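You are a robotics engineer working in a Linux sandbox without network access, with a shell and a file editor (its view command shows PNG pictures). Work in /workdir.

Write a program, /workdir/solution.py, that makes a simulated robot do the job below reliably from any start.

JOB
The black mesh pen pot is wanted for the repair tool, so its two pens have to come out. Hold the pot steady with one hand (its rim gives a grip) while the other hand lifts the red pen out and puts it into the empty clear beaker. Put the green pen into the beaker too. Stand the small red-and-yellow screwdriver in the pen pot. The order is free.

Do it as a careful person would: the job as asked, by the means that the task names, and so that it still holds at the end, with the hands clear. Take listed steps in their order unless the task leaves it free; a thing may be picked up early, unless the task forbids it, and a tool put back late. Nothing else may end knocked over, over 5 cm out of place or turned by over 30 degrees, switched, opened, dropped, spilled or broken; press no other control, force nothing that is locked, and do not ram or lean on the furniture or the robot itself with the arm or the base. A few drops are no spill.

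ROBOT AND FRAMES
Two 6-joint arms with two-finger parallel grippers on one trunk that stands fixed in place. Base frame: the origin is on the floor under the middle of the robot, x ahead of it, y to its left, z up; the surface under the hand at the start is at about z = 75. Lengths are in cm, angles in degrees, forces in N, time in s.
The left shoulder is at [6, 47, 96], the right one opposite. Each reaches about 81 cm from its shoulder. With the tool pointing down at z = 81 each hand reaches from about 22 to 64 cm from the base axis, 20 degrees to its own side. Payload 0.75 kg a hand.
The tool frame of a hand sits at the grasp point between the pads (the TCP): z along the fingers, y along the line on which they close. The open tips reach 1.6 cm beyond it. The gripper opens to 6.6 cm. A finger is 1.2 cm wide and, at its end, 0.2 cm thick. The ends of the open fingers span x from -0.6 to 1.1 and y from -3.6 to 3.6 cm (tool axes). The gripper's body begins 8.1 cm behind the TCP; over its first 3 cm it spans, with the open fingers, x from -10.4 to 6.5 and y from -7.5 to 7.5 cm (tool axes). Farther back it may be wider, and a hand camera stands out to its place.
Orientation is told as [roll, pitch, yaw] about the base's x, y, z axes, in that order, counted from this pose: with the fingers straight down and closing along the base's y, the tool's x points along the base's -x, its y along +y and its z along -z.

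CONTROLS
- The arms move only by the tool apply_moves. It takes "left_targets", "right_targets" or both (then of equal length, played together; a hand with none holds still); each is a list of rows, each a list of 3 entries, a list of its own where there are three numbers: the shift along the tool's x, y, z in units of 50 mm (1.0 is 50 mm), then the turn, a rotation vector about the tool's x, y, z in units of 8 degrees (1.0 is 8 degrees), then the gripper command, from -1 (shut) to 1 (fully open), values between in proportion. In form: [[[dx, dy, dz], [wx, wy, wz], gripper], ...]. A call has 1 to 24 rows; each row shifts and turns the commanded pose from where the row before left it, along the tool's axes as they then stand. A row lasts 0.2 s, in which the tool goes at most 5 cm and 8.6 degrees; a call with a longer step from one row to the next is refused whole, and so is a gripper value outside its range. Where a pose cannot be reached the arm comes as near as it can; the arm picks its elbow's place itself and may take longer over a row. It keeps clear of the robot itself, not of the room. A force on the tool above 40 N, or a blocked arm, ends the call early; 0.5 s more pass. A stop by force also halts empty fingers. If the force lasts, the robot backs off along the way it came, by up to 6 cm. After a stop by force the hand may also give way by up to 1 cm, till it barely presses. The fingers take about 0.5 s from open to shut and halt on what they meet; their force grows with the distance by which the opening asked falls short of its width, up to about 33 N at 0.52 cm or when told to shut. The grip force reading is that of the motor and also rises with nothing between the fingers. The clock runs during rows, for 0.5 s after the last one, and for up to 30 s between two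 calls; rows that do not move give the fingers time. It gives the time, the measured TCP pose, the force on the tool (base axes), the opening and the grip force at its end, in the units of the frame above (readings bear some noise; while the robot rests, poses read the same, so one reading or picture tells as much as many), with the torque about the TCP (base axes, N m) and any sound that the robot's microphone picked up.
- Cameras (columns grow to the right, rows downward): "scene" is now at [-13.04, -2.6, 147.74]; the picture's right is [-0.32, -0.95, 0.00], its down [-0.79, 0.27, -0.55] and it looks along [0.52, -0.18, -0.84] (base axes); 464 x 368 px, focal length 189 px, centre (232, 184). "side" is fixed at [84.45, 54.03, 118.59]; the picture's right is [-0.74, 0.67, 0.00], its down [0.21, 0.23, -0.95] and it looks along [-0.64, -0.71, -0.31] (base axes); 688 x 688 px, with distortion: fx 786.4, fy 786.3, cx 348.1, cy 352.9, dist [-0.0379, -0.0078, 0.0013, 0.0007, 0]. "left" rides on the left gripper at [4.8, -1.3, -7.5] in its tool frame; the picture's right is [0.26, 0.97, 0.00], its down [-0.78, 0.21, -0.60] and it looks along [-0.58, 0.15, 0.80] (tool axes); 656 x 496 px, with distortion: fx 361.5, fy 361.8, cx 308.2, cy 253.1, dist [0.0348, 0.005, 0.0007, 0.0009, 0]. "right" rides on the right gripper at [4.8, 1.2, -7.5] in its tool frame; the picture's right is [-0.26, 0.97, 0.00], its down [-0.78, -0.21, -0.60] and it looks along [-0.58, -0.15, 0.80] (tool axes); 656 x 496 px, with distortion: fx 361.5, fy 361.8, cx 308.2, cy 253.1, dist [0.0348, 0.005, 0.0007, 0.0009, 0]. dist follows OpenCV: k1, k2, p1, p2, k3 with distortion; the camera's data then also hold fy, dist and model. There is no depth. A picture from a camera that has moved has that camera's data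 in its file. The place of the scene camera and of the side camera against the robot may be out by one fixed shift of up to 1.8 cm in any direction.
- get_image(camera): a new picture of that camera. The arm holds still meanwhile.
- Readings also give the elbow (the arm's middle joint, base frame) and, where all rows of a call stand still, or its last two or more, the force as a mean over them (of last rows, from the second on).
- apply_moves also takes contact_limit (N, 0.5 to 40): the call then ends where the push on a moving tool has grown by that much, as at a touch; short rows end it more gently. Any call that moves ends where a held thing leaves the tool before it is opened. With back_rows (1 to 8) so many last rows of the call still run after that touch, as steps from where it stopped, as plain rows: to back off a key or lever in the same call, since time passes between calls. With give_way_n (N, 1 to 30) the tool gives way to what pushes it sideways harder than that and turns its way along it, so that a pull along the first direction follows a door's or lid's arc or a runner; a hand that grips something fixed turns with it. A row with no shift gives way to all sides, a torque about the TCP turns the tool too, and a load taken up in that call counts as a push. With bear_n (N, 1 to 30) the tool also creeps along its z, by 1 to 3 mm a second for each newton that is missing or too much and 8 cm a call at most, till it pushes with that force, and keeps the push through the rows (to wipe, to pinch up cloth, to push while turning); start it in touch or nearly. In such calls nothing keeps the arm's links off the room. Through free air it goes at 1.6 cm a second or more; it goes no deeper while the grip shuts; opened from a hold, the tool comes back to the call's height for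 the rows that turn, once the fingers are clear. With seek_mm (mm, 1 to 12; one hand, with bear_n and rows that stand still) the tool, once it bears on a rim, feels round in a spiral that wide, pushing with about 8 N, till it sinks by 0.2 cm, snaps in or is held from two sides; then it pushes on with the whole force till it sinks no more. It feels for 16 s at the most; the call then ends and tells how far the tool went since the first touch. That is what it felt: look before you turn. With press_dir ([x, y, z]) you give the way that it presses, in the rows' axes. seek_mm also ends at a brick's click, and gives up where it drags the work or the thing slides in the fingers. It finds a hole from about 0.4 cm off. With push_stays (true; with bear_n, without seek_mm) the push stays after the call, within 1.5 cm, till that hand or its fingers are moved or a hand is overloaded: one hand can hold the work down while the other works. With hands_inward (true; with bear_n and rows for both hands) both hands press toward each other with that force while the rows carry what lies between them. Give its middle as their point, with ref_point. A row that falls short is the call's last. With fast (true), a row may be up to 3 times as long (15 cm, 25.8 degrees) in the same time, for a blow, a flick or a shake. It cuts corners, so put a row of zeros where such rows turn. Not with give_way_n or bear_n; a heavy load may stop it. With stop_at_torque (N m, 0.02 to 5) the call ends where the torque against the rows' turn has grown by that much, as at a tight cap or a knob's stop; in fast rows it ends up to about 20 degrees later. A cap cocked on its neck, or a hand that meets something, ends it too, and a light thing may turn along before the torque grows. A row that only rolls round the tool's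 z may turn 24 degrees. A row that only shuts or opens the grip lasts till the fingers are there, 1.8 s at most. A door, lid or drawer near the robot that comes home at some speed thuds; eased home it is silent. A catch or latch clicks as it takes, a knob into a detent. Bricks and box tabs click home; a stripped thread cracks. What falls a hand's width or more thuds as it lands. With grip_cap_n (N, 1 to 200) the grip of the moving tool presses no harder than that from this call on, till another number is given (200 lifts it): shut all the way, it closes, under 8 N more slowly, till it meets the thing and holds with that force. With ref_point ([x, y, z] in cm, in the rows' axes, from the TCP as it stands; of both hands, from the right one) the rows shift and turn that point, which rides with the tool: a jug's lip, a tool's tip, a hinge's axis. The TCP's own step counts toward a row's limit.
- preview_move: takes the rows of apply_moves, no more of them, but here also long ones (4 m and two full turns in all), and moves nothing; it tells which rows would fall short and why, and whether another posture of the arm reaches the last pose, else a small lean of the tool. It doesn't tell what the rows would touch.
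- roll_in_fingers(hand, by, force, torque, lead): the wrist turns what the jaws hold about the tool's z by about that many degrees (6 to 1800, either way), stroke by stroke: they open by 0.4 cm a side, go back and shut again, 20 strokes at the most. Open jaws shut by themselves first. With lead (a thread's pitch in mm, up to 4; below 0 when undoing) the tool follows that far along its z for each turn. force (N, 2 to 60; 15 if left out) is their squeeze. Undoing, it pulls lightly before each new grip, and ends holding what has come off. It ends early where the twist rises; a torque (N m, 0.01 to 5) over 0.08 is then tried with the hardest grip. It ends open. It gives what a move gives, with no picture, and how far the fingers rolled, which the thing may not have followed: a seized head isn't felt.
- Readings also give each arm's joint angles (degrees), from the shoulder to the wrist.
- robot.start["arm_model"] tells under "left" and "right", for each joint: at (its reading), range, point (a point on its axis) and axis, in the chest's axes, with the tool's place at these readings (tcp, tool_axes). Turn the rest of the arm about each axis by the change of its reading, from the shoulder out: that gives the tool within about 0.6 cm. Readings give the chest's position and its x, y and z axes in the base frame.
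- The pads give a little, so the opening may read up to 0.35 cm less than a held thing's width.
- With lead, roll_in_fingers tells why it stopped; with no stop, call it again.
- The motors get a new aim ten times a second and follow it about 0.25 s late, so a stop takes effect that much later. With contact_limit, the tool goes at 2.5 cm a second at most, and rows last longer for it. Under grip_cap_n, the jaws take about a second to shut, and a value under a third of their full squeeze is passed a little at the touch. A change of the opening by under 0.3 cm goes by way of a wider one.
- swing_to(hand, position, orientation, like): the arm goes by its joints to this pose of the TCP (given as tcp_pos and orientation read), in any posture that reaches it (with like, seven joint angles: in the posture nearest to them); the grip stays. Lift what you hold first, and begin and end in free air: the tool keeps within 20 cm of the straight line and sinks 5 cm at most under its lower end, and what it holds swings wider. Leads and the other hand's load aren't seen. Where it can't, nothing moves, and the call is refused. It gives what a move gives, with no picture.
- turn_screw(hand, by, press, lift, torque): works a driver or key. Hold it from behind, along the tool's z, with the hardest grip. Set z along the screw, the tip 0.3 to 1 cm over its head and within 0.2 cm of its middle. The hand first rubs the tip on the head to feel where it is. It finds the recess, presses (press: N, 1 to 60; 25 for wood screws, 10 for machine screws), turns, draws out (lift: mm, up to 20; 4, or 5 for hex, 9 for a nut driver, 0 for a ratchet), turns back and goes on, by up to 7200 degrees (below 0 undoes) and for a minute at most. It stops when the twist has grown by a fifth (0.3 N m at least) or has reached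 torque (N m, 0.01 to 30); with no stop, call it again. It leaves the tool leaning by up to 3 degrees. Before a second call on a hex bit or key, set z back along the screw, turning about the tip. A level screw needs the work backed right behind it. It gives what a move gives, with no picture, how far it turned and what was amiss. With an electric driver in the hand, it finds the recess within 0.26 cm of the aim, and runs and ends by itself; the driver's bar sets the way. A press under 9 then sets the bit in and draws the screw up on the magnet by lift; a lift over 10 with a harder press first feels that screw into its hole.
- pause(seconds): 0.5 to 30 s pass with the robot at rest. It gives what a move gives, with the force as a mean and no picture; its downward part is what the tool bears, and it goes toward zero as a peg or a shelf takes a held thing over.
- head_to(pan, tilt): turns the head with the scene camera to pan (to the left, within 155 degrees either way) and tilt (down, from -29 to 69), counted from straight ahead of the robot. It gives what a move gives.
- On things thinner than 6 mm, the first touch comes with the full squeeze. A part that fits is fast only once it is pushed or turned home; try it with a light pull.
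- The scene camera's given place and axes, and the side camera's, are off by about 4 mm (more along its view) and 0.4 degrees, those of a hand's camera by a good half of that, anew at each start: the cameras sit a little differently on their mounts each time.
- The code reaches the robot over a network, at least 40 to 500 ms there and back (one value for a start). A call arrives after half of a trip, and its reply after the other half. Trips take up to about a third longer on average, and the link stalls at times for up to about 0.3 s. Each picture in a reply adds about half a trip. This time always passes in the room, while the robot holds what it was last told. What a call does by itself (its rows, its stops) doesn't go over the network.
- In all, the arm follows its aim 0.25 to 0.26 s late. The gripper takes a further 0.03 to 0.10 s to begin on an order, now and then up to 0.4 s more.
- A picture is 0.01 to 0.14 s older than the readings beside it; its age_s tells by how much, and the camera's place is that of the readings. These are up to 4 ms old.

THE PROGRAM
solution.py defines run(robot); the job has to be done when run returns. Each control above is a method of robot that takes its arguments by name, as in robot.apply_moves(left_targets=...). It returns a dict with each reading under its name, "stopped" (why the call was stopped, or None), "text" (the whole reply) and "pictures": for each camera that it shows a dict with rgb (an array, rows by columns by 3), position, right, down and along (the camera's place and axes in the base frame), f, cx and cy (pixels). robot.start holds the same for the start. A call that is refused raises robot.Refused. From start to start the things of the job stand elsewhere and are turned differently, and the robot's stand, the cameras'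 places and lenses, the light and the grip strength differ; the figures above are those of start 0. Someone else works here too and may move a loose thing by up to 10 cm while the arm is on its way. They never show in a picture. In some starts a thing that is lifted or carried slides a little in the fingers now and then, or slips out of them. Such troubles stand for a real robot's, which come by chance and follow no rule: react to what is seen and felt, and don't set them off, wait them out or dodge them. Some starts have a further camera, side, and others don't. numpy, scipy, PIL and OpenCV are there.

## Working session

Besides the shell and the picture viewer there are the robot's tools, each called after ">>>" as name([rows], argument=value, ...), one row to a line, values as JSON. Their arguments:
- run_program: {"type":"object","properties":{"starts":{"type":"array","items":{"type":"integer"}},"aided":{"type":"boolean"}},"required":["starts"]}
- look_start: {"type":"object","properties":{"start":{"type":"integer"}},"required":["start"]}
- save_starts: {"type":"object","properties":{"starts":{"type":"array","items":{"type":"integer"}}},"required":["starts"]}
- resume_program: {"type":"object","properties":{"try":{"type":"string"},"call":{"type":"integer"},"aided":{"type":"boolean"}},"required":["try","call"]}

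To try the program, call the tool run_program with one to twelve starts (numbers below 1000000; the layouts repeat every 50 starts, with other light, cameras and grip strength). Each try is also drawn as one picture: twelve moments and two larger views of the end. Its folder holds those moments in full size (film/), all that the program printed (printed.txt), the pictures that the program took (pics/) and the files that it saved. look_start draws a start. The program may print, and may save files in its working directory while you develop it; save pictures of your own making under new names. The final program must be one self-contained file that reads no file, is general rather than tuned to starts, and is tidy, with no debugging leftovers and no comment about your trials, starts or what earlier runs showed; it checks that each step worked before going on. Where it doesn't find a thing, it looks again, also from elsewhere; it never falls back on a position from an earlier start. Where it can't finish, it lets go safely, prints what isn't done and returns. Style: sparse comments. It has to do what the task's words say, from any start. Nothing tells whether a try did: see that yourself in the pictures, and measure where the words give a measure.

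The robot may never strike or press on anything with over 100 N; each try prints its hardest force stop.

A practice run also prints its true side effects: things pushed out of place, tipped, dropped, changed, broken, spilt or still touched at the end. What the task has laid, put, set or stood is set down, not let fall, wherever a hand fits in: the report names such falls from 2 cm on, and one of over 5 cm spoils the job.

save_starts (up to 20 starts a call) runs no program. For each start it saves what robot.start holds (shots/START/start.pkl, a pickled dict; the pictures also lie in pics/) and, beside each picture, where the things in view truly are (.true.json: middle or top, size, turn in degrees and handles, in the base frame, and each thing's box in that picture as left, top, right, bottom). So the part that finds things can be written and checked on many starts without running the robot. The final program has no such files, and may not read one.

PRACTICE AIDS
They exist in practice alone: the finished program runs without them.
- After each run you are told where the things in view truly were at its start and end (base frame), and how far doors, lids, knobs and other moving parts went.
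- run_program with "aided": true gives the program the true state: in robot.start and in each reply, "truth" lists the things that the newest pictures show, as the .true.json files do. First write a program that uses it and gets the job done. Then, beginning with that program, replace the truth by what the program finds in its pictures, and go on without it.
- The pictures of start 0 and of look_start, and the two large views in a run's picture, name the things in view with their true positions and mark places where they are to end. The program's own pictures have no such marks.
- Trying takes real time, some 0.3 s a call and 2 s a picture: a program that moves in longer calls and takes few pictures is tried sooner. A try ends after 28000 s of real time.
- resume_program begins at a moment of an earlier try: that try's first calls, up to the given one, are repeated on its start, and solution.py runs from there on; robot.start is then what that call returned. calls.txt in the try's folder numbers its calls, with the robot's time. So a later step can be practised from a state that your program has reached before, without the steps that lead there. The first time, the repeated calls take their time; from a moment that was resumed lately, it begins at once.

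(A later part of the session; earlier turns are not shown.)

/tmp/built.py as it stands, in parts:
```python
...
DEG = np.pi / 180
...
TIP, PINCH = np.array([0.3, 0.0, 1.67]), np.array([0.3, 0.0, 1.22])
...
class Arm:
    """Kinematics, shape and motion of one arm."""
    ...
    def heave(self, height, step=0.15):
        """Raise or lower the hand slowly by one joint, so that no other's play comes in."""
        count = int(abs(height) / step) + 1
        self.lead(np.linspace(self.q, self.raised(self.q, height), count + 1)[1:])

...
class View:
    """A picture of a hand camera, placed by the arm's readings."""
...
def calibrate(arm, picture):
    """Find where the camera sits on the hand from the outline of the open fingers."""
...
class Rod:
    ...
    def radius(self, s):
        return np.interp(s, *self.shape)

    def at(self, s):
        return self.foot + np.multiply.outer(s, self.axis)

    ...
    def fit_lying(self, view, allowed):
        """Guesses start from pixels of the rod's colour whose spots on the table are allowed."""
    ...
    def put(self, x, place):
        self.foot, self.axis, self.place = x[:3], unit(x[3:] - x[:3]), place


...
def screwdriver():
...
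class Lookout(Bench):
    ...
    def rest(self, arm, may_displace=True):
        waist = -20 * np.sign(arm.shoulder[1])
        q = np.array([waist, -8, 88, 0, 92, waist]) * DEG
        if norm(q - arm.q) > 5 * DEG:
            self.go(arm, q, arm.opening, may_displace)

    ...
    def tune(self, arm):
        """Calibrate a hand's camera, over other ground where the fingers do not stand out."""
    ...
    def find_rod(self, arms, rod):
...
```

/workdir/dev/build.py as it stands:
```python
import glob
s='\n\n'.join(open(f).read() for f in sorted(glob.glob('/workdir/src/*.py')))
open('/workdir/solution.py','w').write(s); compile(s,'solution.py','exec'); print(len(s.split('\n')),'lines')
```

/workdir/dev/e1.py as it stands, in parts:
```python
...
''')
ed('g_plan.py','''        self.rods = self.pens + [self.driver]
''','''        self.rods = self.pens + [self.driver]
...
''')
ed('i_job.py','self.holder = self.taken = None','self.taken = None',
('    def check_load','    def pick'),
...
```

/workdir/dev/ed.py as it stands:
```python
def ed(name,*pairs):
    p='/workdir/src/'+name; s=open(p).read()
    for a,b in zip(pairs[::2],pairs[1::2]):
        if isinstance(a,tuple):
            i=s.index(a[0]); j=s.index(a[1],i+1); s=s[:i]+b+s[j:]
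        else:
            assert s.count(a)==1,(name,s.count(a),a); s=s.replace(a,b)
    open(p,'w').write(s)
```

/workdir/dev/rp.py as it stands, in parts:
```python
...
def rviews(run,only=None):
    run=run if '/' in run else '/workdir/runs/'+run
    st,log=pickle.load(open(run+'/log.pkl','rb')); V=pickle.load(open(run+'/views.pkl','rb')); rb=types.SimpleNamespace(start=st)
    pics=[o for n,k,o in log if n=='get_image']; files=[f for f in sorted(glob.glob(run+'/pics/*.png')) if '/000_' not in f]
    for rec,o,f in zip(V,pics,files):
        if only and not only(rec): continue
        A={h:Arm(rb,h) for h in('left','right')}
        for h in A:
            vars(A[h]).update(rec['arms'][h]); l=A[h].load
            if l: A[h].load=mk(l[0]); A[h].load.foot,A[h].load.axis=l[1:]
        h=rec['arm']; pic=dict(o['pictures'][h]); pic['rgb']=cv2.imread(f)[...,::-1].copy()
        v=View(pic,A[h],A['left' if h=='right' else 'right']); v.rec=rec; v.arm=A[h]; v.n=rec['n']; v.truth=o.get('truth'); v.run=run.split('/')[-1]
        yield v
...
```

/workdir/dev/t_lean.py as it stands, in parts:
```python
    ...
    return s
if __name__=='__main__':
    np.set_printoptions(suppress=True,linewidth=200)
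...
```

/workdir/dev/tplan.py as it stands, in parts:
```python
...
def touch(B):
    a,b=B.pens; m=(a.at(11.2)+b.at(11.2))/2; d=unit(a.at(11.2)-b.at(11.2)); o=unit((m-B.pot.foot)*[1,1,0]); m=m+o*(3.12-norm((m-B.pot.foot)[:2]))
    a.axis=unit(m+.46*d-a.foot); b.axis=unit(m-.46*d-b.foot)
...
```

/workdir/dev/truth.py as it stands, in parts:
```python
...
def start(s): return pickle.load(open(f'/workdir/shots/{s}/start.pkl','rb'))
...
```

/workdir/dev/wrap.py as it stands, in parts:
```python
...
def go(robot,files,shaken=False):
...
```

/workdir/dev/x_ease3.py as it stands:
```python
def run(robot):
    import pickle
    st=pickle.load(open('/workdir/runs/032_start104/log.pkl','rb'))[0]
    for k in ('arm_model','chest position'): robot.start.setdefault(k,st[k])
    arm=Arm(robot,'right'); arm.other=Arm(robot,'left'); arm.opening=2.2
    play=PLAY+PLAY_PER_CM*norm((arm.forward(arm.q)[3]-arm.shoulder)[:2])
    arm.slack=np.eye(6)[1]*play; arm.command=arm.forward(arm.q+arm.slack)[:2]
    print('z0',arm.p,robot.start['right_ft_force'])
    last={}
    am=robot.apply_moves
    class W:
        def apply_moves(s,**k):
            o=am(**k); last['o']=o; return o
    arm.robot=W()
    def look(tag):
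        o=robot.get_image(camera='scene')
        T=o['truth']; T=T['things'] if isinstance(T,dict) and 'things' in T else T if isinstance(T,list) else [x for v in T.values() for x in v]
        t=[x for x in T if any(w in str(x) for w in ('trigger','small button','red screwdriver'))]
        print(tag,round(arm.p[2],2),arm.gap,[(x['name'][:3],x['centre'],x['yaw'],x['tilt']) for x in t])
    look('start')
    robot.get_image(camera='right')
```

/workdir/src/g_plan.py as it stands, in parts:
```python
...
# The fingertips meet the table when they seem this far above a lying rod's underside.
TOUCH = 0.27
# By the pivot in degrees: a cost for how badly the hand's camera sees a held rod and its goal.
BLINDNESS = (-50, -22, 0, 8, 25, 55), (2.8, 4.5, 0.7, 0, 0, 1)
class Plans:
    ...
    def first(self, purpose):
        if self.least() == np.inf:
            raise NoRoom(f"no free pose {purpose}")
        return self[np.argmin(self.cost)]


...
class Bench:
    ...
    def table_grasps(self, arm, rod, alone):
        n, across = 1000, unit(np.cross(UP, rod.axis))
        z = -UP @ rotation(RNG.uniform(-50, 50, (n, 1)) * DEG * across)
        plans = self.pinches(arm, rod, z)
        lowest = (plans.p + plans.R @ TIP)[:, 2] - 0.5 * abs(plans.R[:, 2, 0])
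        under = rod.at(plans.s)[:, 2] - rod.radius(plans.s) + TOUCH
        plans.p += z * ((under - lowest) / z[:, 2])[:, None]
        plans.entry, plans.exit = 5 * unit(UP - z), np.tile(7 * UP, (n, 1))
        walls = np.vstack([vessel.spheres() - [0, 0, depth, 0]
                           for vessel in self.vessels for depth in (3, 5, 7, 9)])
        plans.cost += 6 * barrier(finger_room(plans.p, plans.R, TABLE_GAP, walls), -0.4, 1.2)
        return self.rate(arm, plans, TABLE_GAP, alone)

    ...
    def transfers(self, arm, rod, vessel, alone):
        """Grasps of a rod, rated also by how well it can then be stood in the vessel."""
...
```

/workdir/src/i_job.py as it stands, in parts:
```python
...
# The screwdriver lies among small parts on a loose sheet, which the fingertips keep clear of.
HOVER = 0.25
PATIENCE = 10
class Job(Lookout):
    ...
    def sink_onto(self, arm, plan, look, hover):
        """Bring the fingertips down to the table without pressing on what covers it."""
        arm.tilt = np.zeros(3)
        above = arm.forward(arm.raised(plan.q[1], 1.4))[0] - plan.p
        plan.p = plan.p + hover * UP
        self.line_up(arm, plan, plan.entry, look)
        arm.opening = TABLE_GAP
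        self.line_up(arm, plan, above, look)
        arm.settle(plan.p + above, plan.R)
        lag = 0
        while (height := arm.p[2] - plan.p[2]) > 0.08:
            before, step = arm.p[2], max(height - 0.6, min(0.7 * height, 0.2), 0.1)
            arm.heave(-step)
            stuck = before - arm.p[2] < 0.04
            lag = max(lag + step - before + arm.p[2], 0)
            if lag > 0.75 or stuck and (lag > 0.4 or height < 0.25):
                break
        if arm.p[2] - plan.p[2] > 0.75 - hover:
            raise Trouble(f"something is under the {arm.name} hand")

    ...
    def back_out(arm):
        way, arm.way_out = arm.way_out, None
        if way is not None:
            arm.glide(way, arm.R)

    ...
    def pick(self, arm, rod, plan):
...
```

```bash
cd /workdir; sed -n '1,20p;/^def calibrate/,$p' src/d_view.py; sed -n '/def fit_lying/,/^    def [a-z_]*(/p;/^def screwdriver/,/^def /p' src/f_rod.py; sed -n '/    def fit(/,/^    def fit_/p' src/f_rod.py
```

```text
# ---------------------------------------------------------------- pictures

HIDDEN, DARK, RED, GREEN, YELLOW = range(-1, 4)
TINT = {DARK: 0.6, RED: 0.45, GREEN: 0.22, YELLOW: 0.45}
WIRE, FLOOR = 0.17, 0.35

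# Edges of one finger in the tool frame, y counted from its pad at the tip.
FINGER_EDGES = np.array([
    [[-0.25, 0.016, 1.53], [-1.839, 0.452, -3.0]],
    [[-0.05, 0.002, 1.674], [0.6, 0.002, 1.674]],
    [[0.857, 0.425, 1.3], [1.554, 1.756, -2.0]]])
FINGER_BLADE = np.array(
    [[x, y, 1.67] for x in (-0.2, 0.8) for y in (0, 0.28)]
    + [[x, y, -4.3] for x in (-2.3, 2.05) for y in (0.58, 2.7)]
    + [[x, y, -7.0] for x in (-2.8, 2.0) for y in (0.65, 2.8)])
FINGER_KNUCKLE = np.array([[1.9 + 1.05 * np.cos(a), y, -5.3 + 1.05 * np.sin(a)]
                           for a in np.arange(12) * 30 * DEG for y in (0.6, 2.8)])


class View:
def calibrate(arm, picture):
    """Find where the camera sits on the hand from the outline of the open fingers."""
    arm.eye = arm.lens = arm.R.T @ (picture["position"] - arm.p)
    view = View(picture, arm)
    arm.sight = view.axes @ arm.R
    points, inward = [], []
    for side in (1, -1):
        for (a, b), count in zip(FINGER_EDGES, (24, 8, 20)):
            points.append((np.linspace(a, b, count) + [0, arm.gap / 2, 0]) * [1, side, 1])
            normal = unit(np.cross((b - a) * [1, side, 1], points[-1] - arm.eye))
            core = [0.2, side * (arm.gap / 2 + 0.7), 0] - points[-1]
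            inward.append(normal * np.sign(dot(normal, core))[:, None])
    points, inward = np.vstack(points), np.vstack(inward) @ arm.R.T

    def outline(shift):
        uv, normal = drawn(view, arm.p + (points - shift[..., None, :]) @ arm.R.T, inward)
        return uv, normal, np.full(len(points), DARK)

    def silhouette(shift, width):
        uv, normal, _ = outline(shift)
        return (sample(light, uv - width * normal) - sample(light, uv + width * normal)).mean(-1)

    light = np.clip(cv2.GaussianBlur(view.rgb.max(-1), (0, 0), 1.2) / 25 - 1.3, 0, 1)
    shift = np.zeros(3)
    for spread, width in ((0.3, 9), (0.12, 5), (0.04, 3)):
        shifts = shift + RNG.normal(0, spread, (2500, 3))
        shift = shifts[np.argmax(silhouette(shifts, width) + silhouette(shifts, width / 2))]
    shift = fit_outline(outline, view.slopes(1), np.ones_like(view.free), shift,
                        np.zeros(3), np.eye(3) * 0.25 ** 2, (4, 2.5, 2.5), 2.0)[0]
    arm.eye = arm.lens + shift
    return silhouette(shift, 3)
    def fit_lying(self, view, allowed):
        """Guesses start from pixels of the rod's colour whose spots on the table are allowed."""
        a, b, channel = self.bands[0]
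        tint = view.maps[channel] - cv2.blur(view.maps[channel], (61, 61))
        rows, columns = np.nonzero((tint > 0.5 * TINT[channel]) * view.free)
        spots = view.spots(np.c_[columns, rows], TABLE + self.radius(self.grips[0]))
        spots = spots[allowed(spots)]
        if not len(spots):
            return None, 0
        cells = np.unique(np.round(spots / 0.3), axis=0) * 0.3
        n = min(60 * len(cells) + 4000, 40000)
        seeds = cells[RNG.integers(len(cells), size=n)] + RNG.uniform(-0.15, 0.15, (n, 3))
        seeds[:, 2] = spots[0, 2]
        axis = heading(azimuths(n))
        foot = seeds - RNG.triangular(a, (a + b) / 2, b, (n, 1)) * axis
        loose = np.kron(np.ones((2, 2)), np.diag([1, 1, 0.25])) + np.diag([0.5, 0.5, 0.2] * 2)
        return self.fit(view, np.hstack([foot, foot + self.length * axis]),
                        lambda guess: (guess, loose), np.zeros(3))

    def fit_held(self, view, like):
def screwdriver():
    shape = [(0, 0.12), (3.75, 0.14), (3.8, 0.33), (4.5, 0.42), (4.6, 0.53), (5.8, 0.65),
             (7.6, 0.65), (8.15, 0.5), (8.8, 0.62), (9.4, 0.66), (10, 0.62), (10.65, 0.52),
             (11.05, 0.68), (11.35, 0.87), (11.65, 0.6)]
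    return Rod("screwdriver", shape,
               [(7.2, 10.45, RED), (4.1, 6.95, YELLOW), (11.35, 11.35, YELLOW)],
               [(3.8, 1, RED), (4.55, -1, RED), (7.07, 1, RED), (10.65, -1, RED)],
               (0.5, 3.5), (9.3, 9.6))
    def fit(self, view, guesses, belief, tilt, others=()):
        """The best fit and its quality; belief(guess) gives a prior's mean and covariance."""
        def outline(x):
            return self.outline(view, x, tilt)

        guesses = guesses[np.argsort(-self.colour(view, guesses, tilt))[:1500]]
        score = self.contrast(view, guesses, tilt) * self.plausible(view, guesses, others)
        scale = view.scale(np.median(guesses[:, 3:], axis=0))
        grain, fits = np.clip(scale / 18, 0.7, 1.6), []
        slopes = view.slopes(grain, WIRE * scale)
        for _ in range(10):
            guess = guesses[np.argmax(score)]
            score = score - 0.15 * score.max() * np.exp(-norm(guesses - guess, axis=1) / 2)
            prior, cov = belief(guess)
            x, _, matched, visible = fit_outline(outline, slopes, view.free, guess, prior, cov,
                                                 grain * np.array([5, 3.5, 2.5, 2.5]), 2.0)
            matched -= 0.5 * (x - prior) @ np.linalg.solve(cov, x - prior)
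            matched *= self.colour(view, x, tilt) * self.plausible(view, x, others)
            fits.append((matched * (1 + self.glint(view, x, tilt)), matched / max(visible, 20), x))
        _, quality, x = max(fits, key=lambda fit: fit[0])
        return x, quality

    def fit_standing(self, view, vessel, tilt, others=()):
```

>>> save_starts(starts=[40])

```text
shots/40: start.pkl, pics/000_scene.true.json, pics/000_right.true.json, pics/000_left.true.json, pics/000_side.true.json
```

```bash
cd /workdir; sed -n '20,50p' src/d_view.py; cat runs/040_start40/pics/260_right.json | tr -d ' \n'; echo; ls runs/041_start40/pics
```

```text
class View:
    """A picture of a hand camera, placed by the arm's readings."""

    def __init__(self, picture, arm, other=None):
        self.picture, self.R = picture, arm.R
        self.axes = np.array([picture["right"], picture["down"], picture["along"]])
        self.p = picture["position"] - arm.R @ arm.lens
        self.eye = self.p + arm.R @ arm.eye
        rgb = picture["rgb"].astype(np.float32)
        rgb *= 130 / max(np.percentile(rgb, 85), 30)
        self.rgb, self.cache = rgb, {}
        r, g, b = np.moveaxis(np.log(cv2.GaussianBlur(rgb, (0, 0), 0.8) + 12), -1, 0)
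        self.maps = np.stack([-np.sqrt(rgb.max(-1)) / 4, r - g, g - (r + b) / 2,
                              g - b - (r - g) / 2])
        self.levels = np.float32([-2.3, *np.median(self.maps[1:], axis=(1, 2))])
        hidden = np.zeros(rgb.shape[:2], np.uint8)
        for part in (FINGER_BLADE, FINGER_KNUCKLE):
            for side in (1, -1):
                corners = self.p + ((part + [0, arm.gap / 2, 0]) * [1, side, 1]) @ self.R.T
                cv2.fillConvexPoly(hidden, cv2.convexHull(self.pixels(corners).astype(np.int32)), 1)
        for centre, radius in zip(*other.spheres(other.q)) if other else ():
            depth = (centre - self.eye) @ self.axes[2]
            if depth > 0.5 * norm(centre - self.eye):
                size = int(picture["f"] * (radius + 0.3) / depth)
                cv2.circle(hidden, self.pixels(centre).astype(int).tolist(), size, 1, -1)
        self.free = 1 - cv2.dilate(hidden, np.ones((9, 9), np.uint8)).astype(np.float32)

    def pixels(self, points, tilt=None):
        """Where points appear when the hand truly is turned by `tilt` from its reading."""
        if tilt is not None:
            points = self.p + (points - self.p) @ rotation(tilt)
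{"position":[56.29,-11.13,86.85],"right":[0.1886,-0.9759,-0.1091],"down":[-0.9475,-0.2101,0.241],"along":[-0.2582,0.058,-0.9643],"f":361.5,"cx":308.2,"cy":253.1,"fy":361.8,"dist":[0.0348,0.005,0.0007,0.0009,0],"model":"radial","age_s":0.025}
267_scene.json
267_scene.png
268_right.json
268_right.png
```

```bash
cd /workdir/dev; cat > t_depth.py <<'E'
from rp import *
import json
np.set_printoptions(precision=2,suppress=True,linewidth=200)
def load(arm,f,gap):
    pic={k:(np.array(v) if isinstance(v,list) else v) for k,v in json.load(open(f[:-4]+'.json')).items()}; pic['rgb']=cv2.imread(f)[...,::-1].copy()
    A=np.array([pic['right'],pic['down'],pic['along']]); arm.R=A.T@arm.sight; arm.p=pic['position']-arm.R@arm.lens; arm.gap=gap
    return pic
def height(arm,pic):
    v=View(pic,arm); rod=screwdriver(); x,q=rod.fit_lying(v,lambda s:norm(s[:,:2]-arm.p[:2],axis=1)<8); rod.put(x,None)
    low=(arm.p+arm.R@TIP)[2]-.5*abs(arm.R[2,0]); u=rod.at(9.5)[2]-rod.radius(9.5)
    return 'q %.2f tcp z %.2f under %.2f seem %.2f slope %.1f s %.1f'%(q,arm.p[2],u,low-u,np.degrees(np.arcsin(rod.axis[2])),(arm.p+arm.R@PINCH-rod.foot)@rod.axis)
if __name__=='__main__':
  for st,run,fs in((pickle.load(open('/workdir/shots/40/start.pkl','rb')),'040_start40',['040_start40/pics/256','040_start40/pics/258','040_start40/pics/260','041_start40/pics/268']),
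              (pickle.load(open('/workdir/runs/032_start104/log.pkl','rb'))[0],'031_start104',['031_start104/pics/186','031_start104/pics/188','035_start104/pics/197','035_start104/pics/201'])):
    arm=Arm(types.SimpleNamespace(start=st),'right'); o=[]
    for i in range(4): s=calibrate(arm,st['pictures']['right']); o.append(np.r_[arm.eye-arm.lens,s])
    print(run,'start',*o); eye,lens=arm.eye,arm.lens
    for f in fs: print(f,height(arm,load(arm,'/workdir/runs/'+f+'_right.png',2.2)))
    o=[]
    for f in sorted(glob.glob('/workdir/runs/'+run+'/pics/*right.png'))[1:]:
        s=calibrate(arm,load(arm,f,6.59)); o.append(np.r_[arm.eye-arm.lens,s])
    o=np.array(o); o=o[np.argsort(-o[:,3])][:7]; print(*o)
E
python t_depth.py
```

```text
040_start40 start [ 0.17  0.17 -0.    0.86] [ 0.17  0.17 -0.    0.86] [ 0.17  0.17 -0.    0.86] [ 0.17  0.17 -0.    0.86]
040_start40/pics/256 q 0.91 tcp z 81.39 under 74.32 seem 5.47 slope 2.0 s 10.8
040_start40/pics/258 q 0.94 tcp z 77.88 under 74.63 seem 1.65 slope 3.2 s 9.4
040_start40/pics/260 q 0.92 tcp z 78.18 under 74.62 seem 1.95 slope 2.9 s 9.2
041_start40/pics/268 q 0.93 tcp z 76.67 under 74.66 seem 0.39 slope 1.2 s 9.7
[0.03 0.16 0.12 0.96] [0.16 0.17 0.01 0.95] [0.15 0.16 0.04 0.95] [0.16 0.17 0.01 0.92] [0.16 0.17 0.   0.92] [0.16 0.17 0.02 0.9 ] [0.05 0.16 0.11 0.9 ]
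031_start104 start [-0.15 -0.26  0.31  0.8 ] [-0.15 -0.26  0.31  0.8 ] [-0.15 -0.26  0.31  0.8 ] [-0.15 -0.26  0.31  0.8 ]
031_start104/pics/186 q 0.95 tcp z 81.29 under 74.56 seem 5.12 slope -0.8 s 10.7
031_start104/pics/188 q 0.99 tcp z 77.97 under 74.72 seem 1.64 slope 0.2 s 9.4
035_start104/pics/197 q 0.93 tcp z 76.78 under 74.83 seem 0.33 slope 2.1 s 9.6
035_start104/pics/201 q 0.94 tcp z 76.82 under 74.81 seem 0.39 slope 1.6 s 9.5
[-0.16 -0.26  0.33  0.98] [-0.16 -0.25  0.32  0.89] [-0.18 -0.21  0.34  0.89] [-0.16 -0.26  0.32  0.87] [-0.16 -0.25  0.32  0.86] [-0.16 -0.16  0.31  0.85] [-0.16 -0.26  0.32  0.83]
```

```bash
cd /workdir/dev; ls ../runs/*/touch.pkl | tr '\n' ' '; cat > t_onset.py <<'E'
from rp import *
np.set_printoptions(precision=2,suppress=True,linewidth=200)
for f in sorted(glob.glob('/workdir/runs/*/touch.pkl')):
    d=pickle.load(open(f,'rb'))
    if len(d)<5: continue
    out,zs,views,sh,ang=d; st=pickle.load(open(f.replace('touch','log'),'rb'))[0]
    arm=Arm(types.SimpleNamespace(start=st),'right'); sc=calibrate(arm,st['pictures']['right']); o=[]
    for w in views[-3:]:
        arm.p,arm.R,arm.gap=w['p'],w['R'],w['gap']; v=View(w['pic'],arm); rod=screwdriver()
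        x,q=rod.fit_lying(v,lambda s:norm(s[:,:2]-arm.p[:2],axis=1)<8); rod.put(x,None); o.append(rod.at(9.5)[2]-rod.radius(9.5))
    low=(arm.p+arm.R@TIP)[2]-.5*abs(arm.R[2,0]); z=np.array(zs)[:,0]
    print(f.split('/')[3],'pv %.0f'%np.degrees(np.arctan2(-arm.R[:,0]@rod.axis,-arm.R[:,2]@rod.axis)),'cal %.2f'%sc,'seem',low-np.array(o),'path',z-z[-1])
E
python t_onset.py
```

```text
../runs/012_start3/touch.pkl ../runs/013_start1/touch.pkl ../runs/013_start2/touch.pkl ../runs/013_start5/touch.pkl ../runs/013_start8/touch.pkl 012_start3 pv -71 cal 0.90 seem [0.23 0.23 0.14] path [0.37 0.19 0.16 0.02 0.   0.  ]
013_start1 pv -72 cal 0.89 seem [0.28 0.21 0.17] path [0.88 0.88 0.87 0.79 0.75 0.54 0.52 0.37 0.35 0.28 0.01 0.  ]
013_start2 pv -71 cal 0.97 seem [0.28 0.25 0.19] path [0.57 0.49 0.38 0.01 0.01 0.  ]
013_start5 pv -70 cal 0.91 seem [0.26 0.32 0.25] path [0.52 0.48 0.38 0.03 0.02 0.  ]
013_start8 pv -69 cal 0.89 seem [0.24 0.19 0.13] path [0.58 0.01 0.   0.  ]
```

```bash
cd /workdir/dev; python - <<'E'
from ed import ed
ed('g_plan.py','''TOUCH = 0.27
''','''# The screwdriver seems lower still where the camera looks straight down on it.
TOUCH, TOUCH_FROM_ABOVE = 0.27, 0.5
''','''        under = rod.at(plans.s)[:, 2] - rod.radius(plans.s) + TOUCH
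''','''        touch = np.where((plans.pivot > 0) & (rod is self.driver), TOUCH_FROM_ABOVE, TOUCH)
        under = rod.at(plans.s)[:, 2] - rod.radius(plans.s) + touch
''')
ed('i_job.py','HOVER = 0.25','HOVER = 0.28','(lag > 0.4 or height < 0.25)','(lag > 0.4 or height < 0.25 - hover)','> 0.75 - hover:','> 0.65 - hover:')
E
cat > x_margin.py <<'E'
def run(robot):
    j=Job(robot); arm,rod=j.right,j.driver
    j.tune(arm)
    for v,n in zip(j.vessels,('pen pot','lab beaker')):
        T=robot.start['truth']; T=T['things'] if isinstance(T,dict) and 'things' in T else T if isinstance(T,list) else [x for w in T.values() for x in w]
        v.foot=np.r_[[x for x in T if x['name']==n and 'centre' in x][0]['centre'][:2],75.]
    j.find_rod([arm],rod); j.rest(j.left)
    class Done(Exception): pass
    so=j.sink_onto
    def sink(*a):
        so(*a); z0=arm.p[2]; zs=[]
        for i in range(14):
            arm.heave(-0.1); zs.append(round(z0-arm.p[2],2))
            if i>3 and zs[-1]-zs[-4]<0.07: break
        print('pv %.0f end %.2f'%(a[1].pivot/DEG,z0-a[1].p[2]),*zs); arm.heave(2.5); j.back_out(arm); raise Done
    j.sink_onto=sink
    for sign in (1,-1):
        for k in range(3):
            plans=j.transfers(arm,rod,j.pot,True)
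            try: j.pick(arm,rod,plans[plans.pivot*sign>0].first('x'))
            except Done: break
            except Trouble as t: print(t); j.back_out(arm)
E
cd ..; cat > solution.py <<'E'
import sys,glob; sys.path.insert(0,'/workdir/dev')
import wrap
def run(robot):
    wrap.go(robot,sorted(glob.glob('/workdir/src/*.py'))+['/workdir/dev/x_margin.py'])
E
```

```text
(no output)
```

>>> run_program(starts=[40,38,19,21,135], aided=true)

```text
start 40: the program ran to its end; ended at 94 s after 53 calls; force stops 0; side effects: none; picture: runs/043_start40/film.png
truly, at the start (base frame, cm): pen pot middle [24.2, -3.1, 79.9], turned -145.0 degrees; pen middle [23.1, -2.8, 81.4], turned -144.0 degrees; pen middle [24.2, -4.3, 81.4], turned -148.0 degrees; red screwdriver middle [58.1, -7.2, 75.7], turned -151.0 degrees; pen pot top [24.2, -3.1, 75.4], turned -145.0 degrees; lab beaker middle [28.3, 13.1, 79.7], turned 27.0 degrees; thumb stick middle [47.6, 3.0, 78.2], turned to -0.0 degrees (shut 0.0, open 20.0); thumb stick middle [53.7, 6.1, 78.3], turned to -0.0 degrees (shut 0.0, open 20.0); ribbon cable middle [50.4, 0.7, 77.7], turned to 0.1 degrees (shut 0.0, open 50.0); worn battery pack middle [46.8, 0.6, 75.3], turned -34.0 degrees; opened gamepad middle [51.6, 3.3, 76.6], turned -90.0 degrees; ribbon loop middle [52.1, -0.3, 78.1], turned to -0.0 degrees (shut 0.0, open 50.0); flex tail middle [57.3, 2.6, 78.4], turned to -0.0 degrees (shut 0.0, open 50.0); flex contact pad middle [54.6, -2.7, 78.3], turned to 1.5 degrees (shut 0.0, open 50.0); key board middle [55.6, 0.9, 77.2], turned -90.0 degrees; flex cable middle [57.7, 0.1, 78.1], turned to -0.0 degrees (shut 0.0, open 50.0)
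truly, at the end (base frame, cm): pen pot middle [24.2, -3.1, 79.9], turned -145.0 degrees; pen middle [23.1, -2.8, 81.4], turned -144.0 degrees; pen middle [24.2, -4.3, 81.4], turned -148.0 degrees; red screwdriver middle [58.1, -7.2, 75.7], turned -151.0 degrees; pen pot top [24.2, -3.1, 75.4], turned -145.0 degrees; swivel cap middle [52.9, -10.0, 75.8], turned to -0.0 degrees (shut 0.0, open 360.0); tiny spring middle [51.9, -8.1, 75.1], turned -90.0 degrees; inner frame middle [54.3, -14.4, 75.7], turned -124.0 degrees; flex contact pad middle [54.6, -2.6, 78.2], turned to 1.7 degrees (shut 0.0, open 50.0); ribbon loop middle [52.1, -0.3, 78.1], turned to -0.0 degrees (shut 0.0, open 50.0); tweezer leg middle [47.8, -16.1, 75.5], turned to -0.0 degrees (shut 0.0, open 4.0); pair of tweezers middle [48.2, -14.9, 75.5], turned -134.0 degrees; shoulder trigger middle [61.7, -6.3, 75.7], turned -91.0 degrees; small button middle [62.2, -12.3, 75.3], turned -90.0 degrees; flex cable middle [57.7, 0.2, 78.1], turned to -0.0 degrees (shut 0.0, open 50.0); ribbon cable middle [50.4, 0.7, 77.7], turned to 0.1 degrees (shut 0.0, open 50.0)
truly, parts that move: thumb stick turns from 0 (shut) to 20 (open) degrees: -0 at the start, -0 to -0 on the way, -0 at the end; thumb stick turns from 0 (shut) to 20 (open) degrees: -0 at the start, -0 to -0 on the way, -0 at the end; ribbon cable turns from 0 (shut) to 50 (open) degrees: 0.1 at the start, 0.1 to 0.1 on the way, 0.1 at the end; ribbon loop turns from 0 (shut) to 50 (open) degrees: -0 at the start, -0 to -0 on the way, -0 at the end; flex tail turns from 0 (shut) to 50 (open) degrees: -0 at the start, -0 to -0 on the way, -0 at the end; flex contact pad turns from 0 (shut) to 50 (open) degrees: 1.5 at the start, 1.5 to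 1.7 on the way, 1.7 at the end; flex cable turns from 0 (shut) to 50 (open) degrees: -0 at the start, -0 to -0 on the way, -0 at the end; tweezer leg turns from 0 (shut) to 4 (open) degrees: -0 at the start, -0 to -0 on the way, -0 at the end
28 pv 63 end -0.11 0.02 0.05 0.19 0.19 0.19 0.2
51 pv -66 end -0.06 0.01 0.04 0.22 0.24 0.25 0.25

start 38: the program ran to its end; ended at 91 s after 53 calls; force stops 0; side effects: none; picture: runs/043_start38/film.png
truly, at the start (base frame, cm): pen pot middle [25.1, 5.9, 79.9], turned -92.0 degrees; pen middle [24.2, 5.2, 81.4], turned -91.0 degrees; beaker top [31.0, 29.7, 75.4], turned 17.0 degrees; pen middle [26.1, 5.2, 81.4], turned -95.0 degrees; red screwdriver middle [58.1, -7.2, 75.7], turned -151.0 degrees; pen pot top [25.1, 5.9, 75.4], turned -92.0 degrees; thumb stick middle [47.6, 3.0, 78.2], turned to -0.0 degrees (shut 0.0, open 20.0); ribbon cable middle [50.4, 0.7, 77.7], turned to 0.1 degrees (shut 0.0, open 50.0); ribbon loop middle [52.1, -0.3, 78.1], turned to -0.0 degrees (shut 0.0, open 50.0); worn battery pack middle [46.8, 0.6, 75.3], turned -34.0 degrees; flex contact pad middle [54.6, -2.7, 78.3], turned to 1.5 degrees (shut 0.0, open 50.0); lab beaker middle [30.8, 29.6, 79.7], turned 17.0 degrees; pair of tweezers middle [48.2, -14.9, 75.5], turned -134.0 degrees; tweezer leg middle [47.8, -16.1, 75.5], turned to -0.0 degrees (shut 0.0, open 4.0); opened gamepad middle [51.6, 3.3, 76.6], turned -90.0 degrees; thumb stick middle [53.7, 6.1, 78.3], turned to -0.0 degrees (shut 0.0, open 20.0)
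truly, at the end (base frame, cm): pen pot middle [25.1, 5.9, 79.9], turned -92.0 degrees; pen middle [24.2, 5.2, 81.4], turned -91.0 degrees; beaker top [31.0, 29.7, 75.4], turned 17.0 degrees; pen middle [26.1, 5.2, 81.4], turned -95.0 degrees; red screwdriver middle [58.1, -7.2, 75.7], turned -151.0 degrees; pen pot top [25.1, 5.9, 75.4], turned -92.0 degrees; swivel cap middle [52.9, -10.1, 75.8], turned to -0.0 degrees (shut 0.0, open 360.0); tiny spring middle [51.9, -8.2, 75.1], turned -90.0 degrees; inner frame middle [54.3, -14.4, 75.7], turned -123.0 degrees; flex contact pad middle [54.6, -2.7, 78.2], turned to 1.7 degrees (shut 0.0, open 50.0); ribbon loop middle [52.1, -0.3, 78.1], turned to -0.0 degrees (shut 0.0, open 50.0); tweezer leg middle [47.8, -16.1, 75.5], turned to -0.0 degrees (shut 0.0, open 4.0); pair of tweezers middle [48.2, -14.9, 75.5], turned -134.0 degrees; small button middle [62.2, -12.3, 75.3], turned -90.0 degrees; shoulder trigger middle [61.7, -6.4, 75.7], turned -91.0 degrees; flex cable middle [57.7, 0.1, 78.1], turned to -0.0 degrees (shut 0.0, open 50.0)
truly, parts that move: thumb stick turns from 0 (shut) to 20 (open) degrees: -0 at the start, -0 to -0 on the way, -0 at the end; ribbon cable turns from 0 (shut) to 50 (open) degrees: 0.1 at the start, 0.1 to 0.1 on the way, 0.1 at the end; ribbon loop turns from 0 (shut) to 50 (open) degrees: -0 at the start, -0 to -0 on the way, -0 at the end; flex contact pad turns from 0 (shut) to 50 (open) degrees: 1.5 at the start, 1.5 to 1.7 on the way, 1.7 at the end; tweezer leg turns from 0 (shut) to 4 (open) degrees: -0 at the start, -0 to -0 on the way, -0 at the end; thumb stick turns from 0 (shut) to 20 (open) degrees: -0 at the start, -0 to -0 on the way, -0 at the end; thumb stick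 turns from 0 (shut) to 20 (open) degrees: -0 at the start, -0 to -0 on the way, -0 at the end; swivel cap turns from 0 (shut) to 360 (open) degrees: -0 at the start, -0 to -0 on the way, -0 at the end
28 pv 66 end -0.02 0.01 0.03 0.15 0.15 0.23 0.33 0.32 0.32 0.33
51 pv -68 end 0.00 0.06 0.08 0.18 0.26 0.27 0.28 0.27

start 19: the program ran to its end; ended at 100 s after 57 calls; force stops 0; side effects: none; picture: runs/043_start19/film.png
truly, at the start (base frame, cm): pen pot middle [32.5, -4.9, 79.9], turned 78.0 degrees; pen middle [33.5, -4.4, 81.4], turned 78.0 degrees; beaker top [30.5, 13.2, 75.4], turned 174.0 degrees; pen middle [31.7, -4.0, 81.4], turned 75.0 degrees; red screwdriver middle [53.1, -7.2, 75.7], turned -151.0 degrees; pen pot top [32.5, -4.9, 75.4], turned 78.0 degrees; lab beaker middle [30.7, 13.2, 79.7], turned 174.0 degrees; thumb stick middle [42.6, 3.0, 78.2], turned to -0.0 degrees (shut 0.0, open 20.0); thumb stick middle [48.7, 6.1, 78.3], turned to -0.0 degrees (shut 0.0, open 20.0); ribbon cable middle [45.4, 0.7, 77.7], turned to 0.1 degrees (shut 0.0, open 50.0); opened gamepad middle [46.6, 3.3, 76.6], turned -90.0 degrees; worn battery pack middle [41.8, 0.6, 75.3], turned -34.0 degrees; ribbon loop middle [47.1, -0.3, 78.1], turned to -0.0 degrees (shut 0.0, open 50.0); flex tail middle [52.3, 2.6, 78.4], turned to -0.0 degrees (shut 0.0, open 50.0); key board middle [50.6, 0.9, 77.2], turned -90.0 degrees; flex contact pad middle [49.6, -2.7, 78.3], turned to 1.5 degrees (shut 0.0, open 50.0)
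truly, at the end (base frame, cm): pen pot middle [32.5, -4.9, 79.9], turned 78.0 degrees; pen middle [33.5, -4.4, 81.4], turned 78.0 degrees; beaker top [30.5, 13.2, 75.4], turned 174.0 degrees; pen middle [31.7, -4.0, 81.4], turned 75.0 degrees; red screwdriver middle [53.1, -7.2, 75.7], turned -151.0 degrees; pen pot top [32.5, -4.9, 75.4], turned 78.0 degrees; swivel cap middle [47.9, -10.1, 75.8], turned to 0.0 degrees (shut 0.0, open 360.0); tiny spring middle [46.9, -8.1, 75.1], turned -91.0 degrees; flex contact pad middle [49.6, -2.7, 78.2], turned to 1.6 degrees (shut 0.0, open 50.0); inner frame middle [49.3, -14.4, 75.7], turned -123.0 degrees; hinge pin middle [53.6, -5.1, 75.1], turned -109.0 degrees; ribbon loop middle [47.1, -0.3, 78.1], turned to -0.0 degrees (shut 0.0, open 50.0); shoulder trigger middle [56.7, -6.3, 75.7], turned -91.0 degrees; small button middle [57.2, -12.3, 75.3], turned -90.0 degrees; flex cable middle [52.7, 0.1, 78.1], turned to -0.0 degrees (shut 0.0, open 50.0); tweezer leg middle [42.8, -16.1, 75.5], turned to -0.0 degrees (shut 0.0, open 4.0)
truly, parts that move: thumb stick turns from 0 (shut) to 20 (open) degrees: -0 at the start, -0 to -0 on the way, -0 at the end; thumb stick turns from 0 (shut) to 20 (open) degrees: -0 at the start, -0 to -0 on the way, -0 at the end; ribbon cable turns from 0 (shut) to 50 (open) degrees: 0.1 at the start, 0.1 to 0.1 on the way, 0.1 at the end; ribbon loop turns from 0 (shut) to 50 (open) degrees: -0 at the start, -0 to -0 on the way, -0 at the end; flex tail turns from 0 (shut) to 50 (open) degrees: -0 at the start, -0 to -0 on the way, -0 at the end; flex contact pad turns from 0 (shut) to 50 (open) degrees: 1.5 at the start, 1.5 to 1.6 on the way, 1.6 at the end; tweezer leg turns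 from 0 (shut) to 4 (open) degrees: -0 at the start, -0 to -0 on the way, -0 at the end; swivel cap turns from 0 (shut) to 360 (open) degrees: -0 at the start, -0 to -0 on the way, 0 at the end
29 pv 67 end -0.08 0.18 0.26 0.33 0.34 0.38 0.38
55 pv -67 end -0.21 0.02 0.01 0.15 0.23 0.24 0.24 0.24

start 21: the program ran to its end; ended at 84 s after 49 calls; force stops 0; side effects: none; picture: runs/043_start21/film.png
truly, at the start (base frame, cm): pen pot middle [31.9, 2.6, 79.9], turned -60.0 degrees; pen middle [31.5, 1.5, 81.4], turned -59.0 degrees; beaker top [26.4, 22.9, 75.4], turned 27.0 degrees; pen middle [33.1, 2.5, 81.4], turned -63.0 degrees; red screwdriver middle [53.1, -12.2, 75.7], turned -151.0 degrees; pen pot top [31.9, 2.6, 75.4], turned -60.0 degrees; lab beaker middle [26.2, 22.8, 79.7], turned 27.0 degrees; thumb stick middle [42.6, -2.0, 78.2], turned to -0.0 degrees (shut 0.0, open 20.0); ribbon cable middle [45.4, -4.3, 77.7], turned to 0.1 degrees (shut 0.0, open 50.0); ribbon loop middle [47.1, -5.3, 78.1], turned to -0.0 degrees (shut 0.0, open 50.0); worn battery pack middle [41.8, -4.4, 75.3], turned -34.0 degrees; flex contact pad middle [49.6, -7.6, 78.3], turned to 1.5 degrees (shut 0.0, open 50.0); pair of tweezers middle [43.2, -19.9, 75.5], turned -134.0 degrees; tweezer leg middle [42.8, -21.1, 75.5], turned to -0.0 degrees (shut 0.0, open 4.0); swivel cap middle [47.9, -15.1, 75.8], turned to -0.0 degrees (shut 0.0, open 360.0); thumb stick middle [48.7, 1.1, 78.3], turned to -0.0 degrees (shut 0.0, open 20.0)
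truly, at the end (base frame, cm): pen pot middle [31.9, 2.6, 79.9], turned -60.0 degrees; pen middle [31.5, 1.5, 81.4], turned -59.0 degrees; beaker top [26.4, 22.9, 75.4], turned 27.0 degrees; pen middle [33.1, 2.5, 81.4], turned -63.0 degrees; red screwdriver middle [53.1, -12.2, 75.7], turned -151.0 degrees; pen pot top [31.9, 2.6, 75.4], turned -60.0 degrees; swivel cap middle [47.9, -15.1, 75.8], turned to -0.0 degrees (shut 0.0, open 360.0); tiny spring middle [46.9, -13.1, 75.1], turned -90.0 degrees; flex contact pad middle [49.6, -7.6, 78.2], turned to 1.6 degrees (shut 0.0, open 50.0); inner frame middle [49.3, -19.4, 75.7], turned -123.0 degrees; ribbon loop middle [47.1, -5.3, 78.1], turned to -0.0 degrees (shut 0.0, open 50.0); shoulder trigger middle [56.7, -11.3, 75.7], turned -91.0 degrees; small button middle [57.2, -17.3, 75.3], turned -90.0 degrees; tweezer leg middle [42.8, -21.1, 75.5], turned to -0.0 degrees (shut 0.0, open 4.0); pair of tweezers middle [43.2, -19.9, 75.5], turned -134.0 degrees; torn rubber dome middle [58.2, -13.5, 75.3], turned -90.0 degrees
truly, parts that move: thumb stick turns from 0 (shut) to 20 (open) degrees: -0 at the start, -0 to -0 on the way, -0 at the end; ribbon cable turns from 0 (shut) to 50 (open) degrees: 0.1 at the start, 0.1 to 0.1 on the way, 0.1 at the end; ribbon loop turns from 0 (shut) to 50 (open) degrees: -0 at the start, -0 to -0 on the way, -0 at the end; flex contact pad turns from 0 (shut) to 50 (open) degrees: 1.5 at the start, 1.5 to 1.6 on the way, 1.6 at the end; tweezer leg turns from 0 (shut) to 4 (open) degrees: -0 at the start, -0 to -0 on the way, -0 at the end; swivel cap turns from 0 (shut) to 360 (open) degrees: -0 at the start, -0 to -0 on the way, -0 at the end; thumb stick turns from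 0 (shut) to 20 (open) degrees: -0 at the start, -0 to -0 on the way, -0 at the end; thumb stick turns from 0 (shut) to 20 (open) degrees: -0 at the start, -0 to -0 on the way, -0 at the end
25 pv 67 end 0.02 0.13 0.14 0.27 0.28 0.29 0.3
47 pv -68 end 0.06 0.02 0.13 0.15 0.17 0.18

start 135: the program ran to its end; ended at 85 s after 52 calls; force stops 0; side effects: none; picture: runs/043_start135/film.png
truly, at the start (base frame, cm): pen pot middle [27.6, -9.8, 79.9], turned -132.0 degrees; pen middle [26.5, -9.8, 81.4], turned -132.0 degrees; beaker top [33.7, 6.5, 75.4], turned 91.0 degrees; pen middle [27.9, -11.0, 81.4], turned -135.0 degrees; red screwdriver middle [53.1, -12.2, 75.7], turned -151.0 degrees; pen pot top [27.6, -9.8, 75.4], turned -132.0 degrees; lab beaker middle [33.7, 6.3, 79.7], turned 91.0 degrees; thumb stick middle [42.6, -2.0, 78.2], turned to -0.0 degrees (shut 0.0, open 20.0); pair of tweezers middle [43.2, -19.9, 75.5], turned -134.0 degrees; tweezer leg middle [42.8, -21.1, 75.5], turned to -0.0 degrees (shut 0.0, open 4.0); thumb stick middle [48.7, 1.1, 78.3], turned to -0.0 degrees (shut 0.0, open 20.0); ribbon cable middle [45.4, -4.3, 77.7], turned to 0.1 degrees (shut 0.0, open 50.0); ribbon loop middle [47.1, -5.3, 78.1], turned to -0.0 degrees (shut 0.0, open 50.0); opened gamepad middle [46.6, -1.6, 76.6], turned -90.0 degrees; inner frame middle [49.3, -19.3, 75.7], turned -123.0 degrees; worn battery pack middle [41.8, -4.4, 75.3], turned -34.0 degrees
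truly, at the end (base frame, cm): pen pot middle [27.6, -9.8, 79.9], turned -132.0 degrees; pen middle [26.5, -9.8, 81.4], turned -132.0 degrees; beaker top [33.7, 6.5, 75.4], turned 91.0 degrees; pen middle [27.9, -11.0, 81.4], turned -135.0 degrees; red screwdriver middle [53.0, -12.1, 75.7], turned -149.0 degrees; pen pot top [27.6, -9.8, 75.4], turned -132.0 degrees; swivel cap middle [48.0, -15.2, 75.8], turned to -0.0 degrees (shut 0.0, open 360.0); tiny spring middle [46.9, -13.1, 75.1], turned -90.0 degrees; flex contact pad middle [49.6, -7.6, 78.2], turned to 1.7 degrees (shut 0.0, open 50.0); inner frame middle [49.3, -19.3, 75.7], turned -124.0 degrees; hinge pin middle [53.6, -10.1, 75.1], turned -110.0 degrees; ribbon loop middle [47.1, -5.3, 78.1], turned to -0.0 degrees (shut 0.0, open 50.0); shoulder trigger middle [56.7, -11.3, 75.7], turned -91.0 degrees; flex cable middle [52.7, -4.8, 78.1], turned to -0.0 degrees (shut 0.0, open 50.0); tweezer leg middle [42.8, -21.1, 75.5], turned to -0.0 degrees (shut 0.0, open 4.0); pair of tweezers middle [43.2, -19.9, 75.5], turned -133.0 degrees
truly, parts that move: thumb stick turns from 0 (shut) to 20 (open) degrees: -0 at the start, -0 to -0 on the way, -0 at the end; tweezer leg turns from 0 (shut) to 4 (open) degrees: -0 at the start, -0 to -0 on the way, -0 at the end; thumb stick turns from 0 (shut) to 20 (open) degrees: -0 at the start, -0 to -0 on the way, -0 at the end; ribbon cable turns from 0 (shut) to 50 (open) degrees: 0.1 at the start, 0.1 to 0.1 on the way, 0.1 at the end; ribbon loop turns from 0 (shut) to 50 (open) degrees: -0 at the start, -0 to -0 on the way, -0 at the end; flex contact pad turns from 0 (shut) to 50 (open) degrees: 1.5 at the start, 1.5 to 1.7 on the way, 1.7 at the end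; swivel cap turns from 0 (shut) to 360 (open) degrees: -0 at the start, -0 to -0 on the way, -0 at the end; thumb stick turns from 0 (shut) to 20 (open) degrees: -0 at the start, -0 to -0 on the way, -0 at the end
27 pv 65 end 0.02 0.34 0.34 0.35 0.36 0.36
50 pv -68 end -0.29 0.09 0.1 0.16 0.17 0.17 0.17
```

```bash
cd /workdir; sed -i 's/^HOVER = 0.28/HOVER = 0.32/' src/i_job.py; python dev/build.py; awk 'length>100' solution.py; grep -nE 'open\(|pickle|truth|imwrite|sys\.|say\(' solution.py; diff dev/final_a.py solution.py; cp solution.py dev/final_b.py
```

```text
1556 lines
784c784,785
< TOUCH = 0.27
---
> # The screwdriver seems lower still where the camera looks straight down on it.
> TOUCH, TOUCH_FROM_ABOVE = 0.27, 0.5
966c967,968
<         under = rod.at(plans.s)[:, 2] - rod.radius(plans.s) + TOUCH
---
>         touch = np.where((plans.pivot > 0) & (rod is self.driver), TOUCH_FROM_ABOVE, TOUCH)
>         under = rod.at(plans.s)[:, 2] - rod.radius(plans.s) + touch
1256c1258
< HOVER = 0.25
---
> HOVER = 0.32
1311c1313
<             if lag > 0.75 or stuck and (lag > 0.4 or height < 0.25):
---
>             if lag > 0.75 or stuck and (lag > 0.4 or height < 0.25 - hover):
1313c1315
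<         if arm.p[2] - plan.p[2] > 0.75 - hover:
---
>         if arm.p[2] - plan.p[2] > 0.65 - hover:
```

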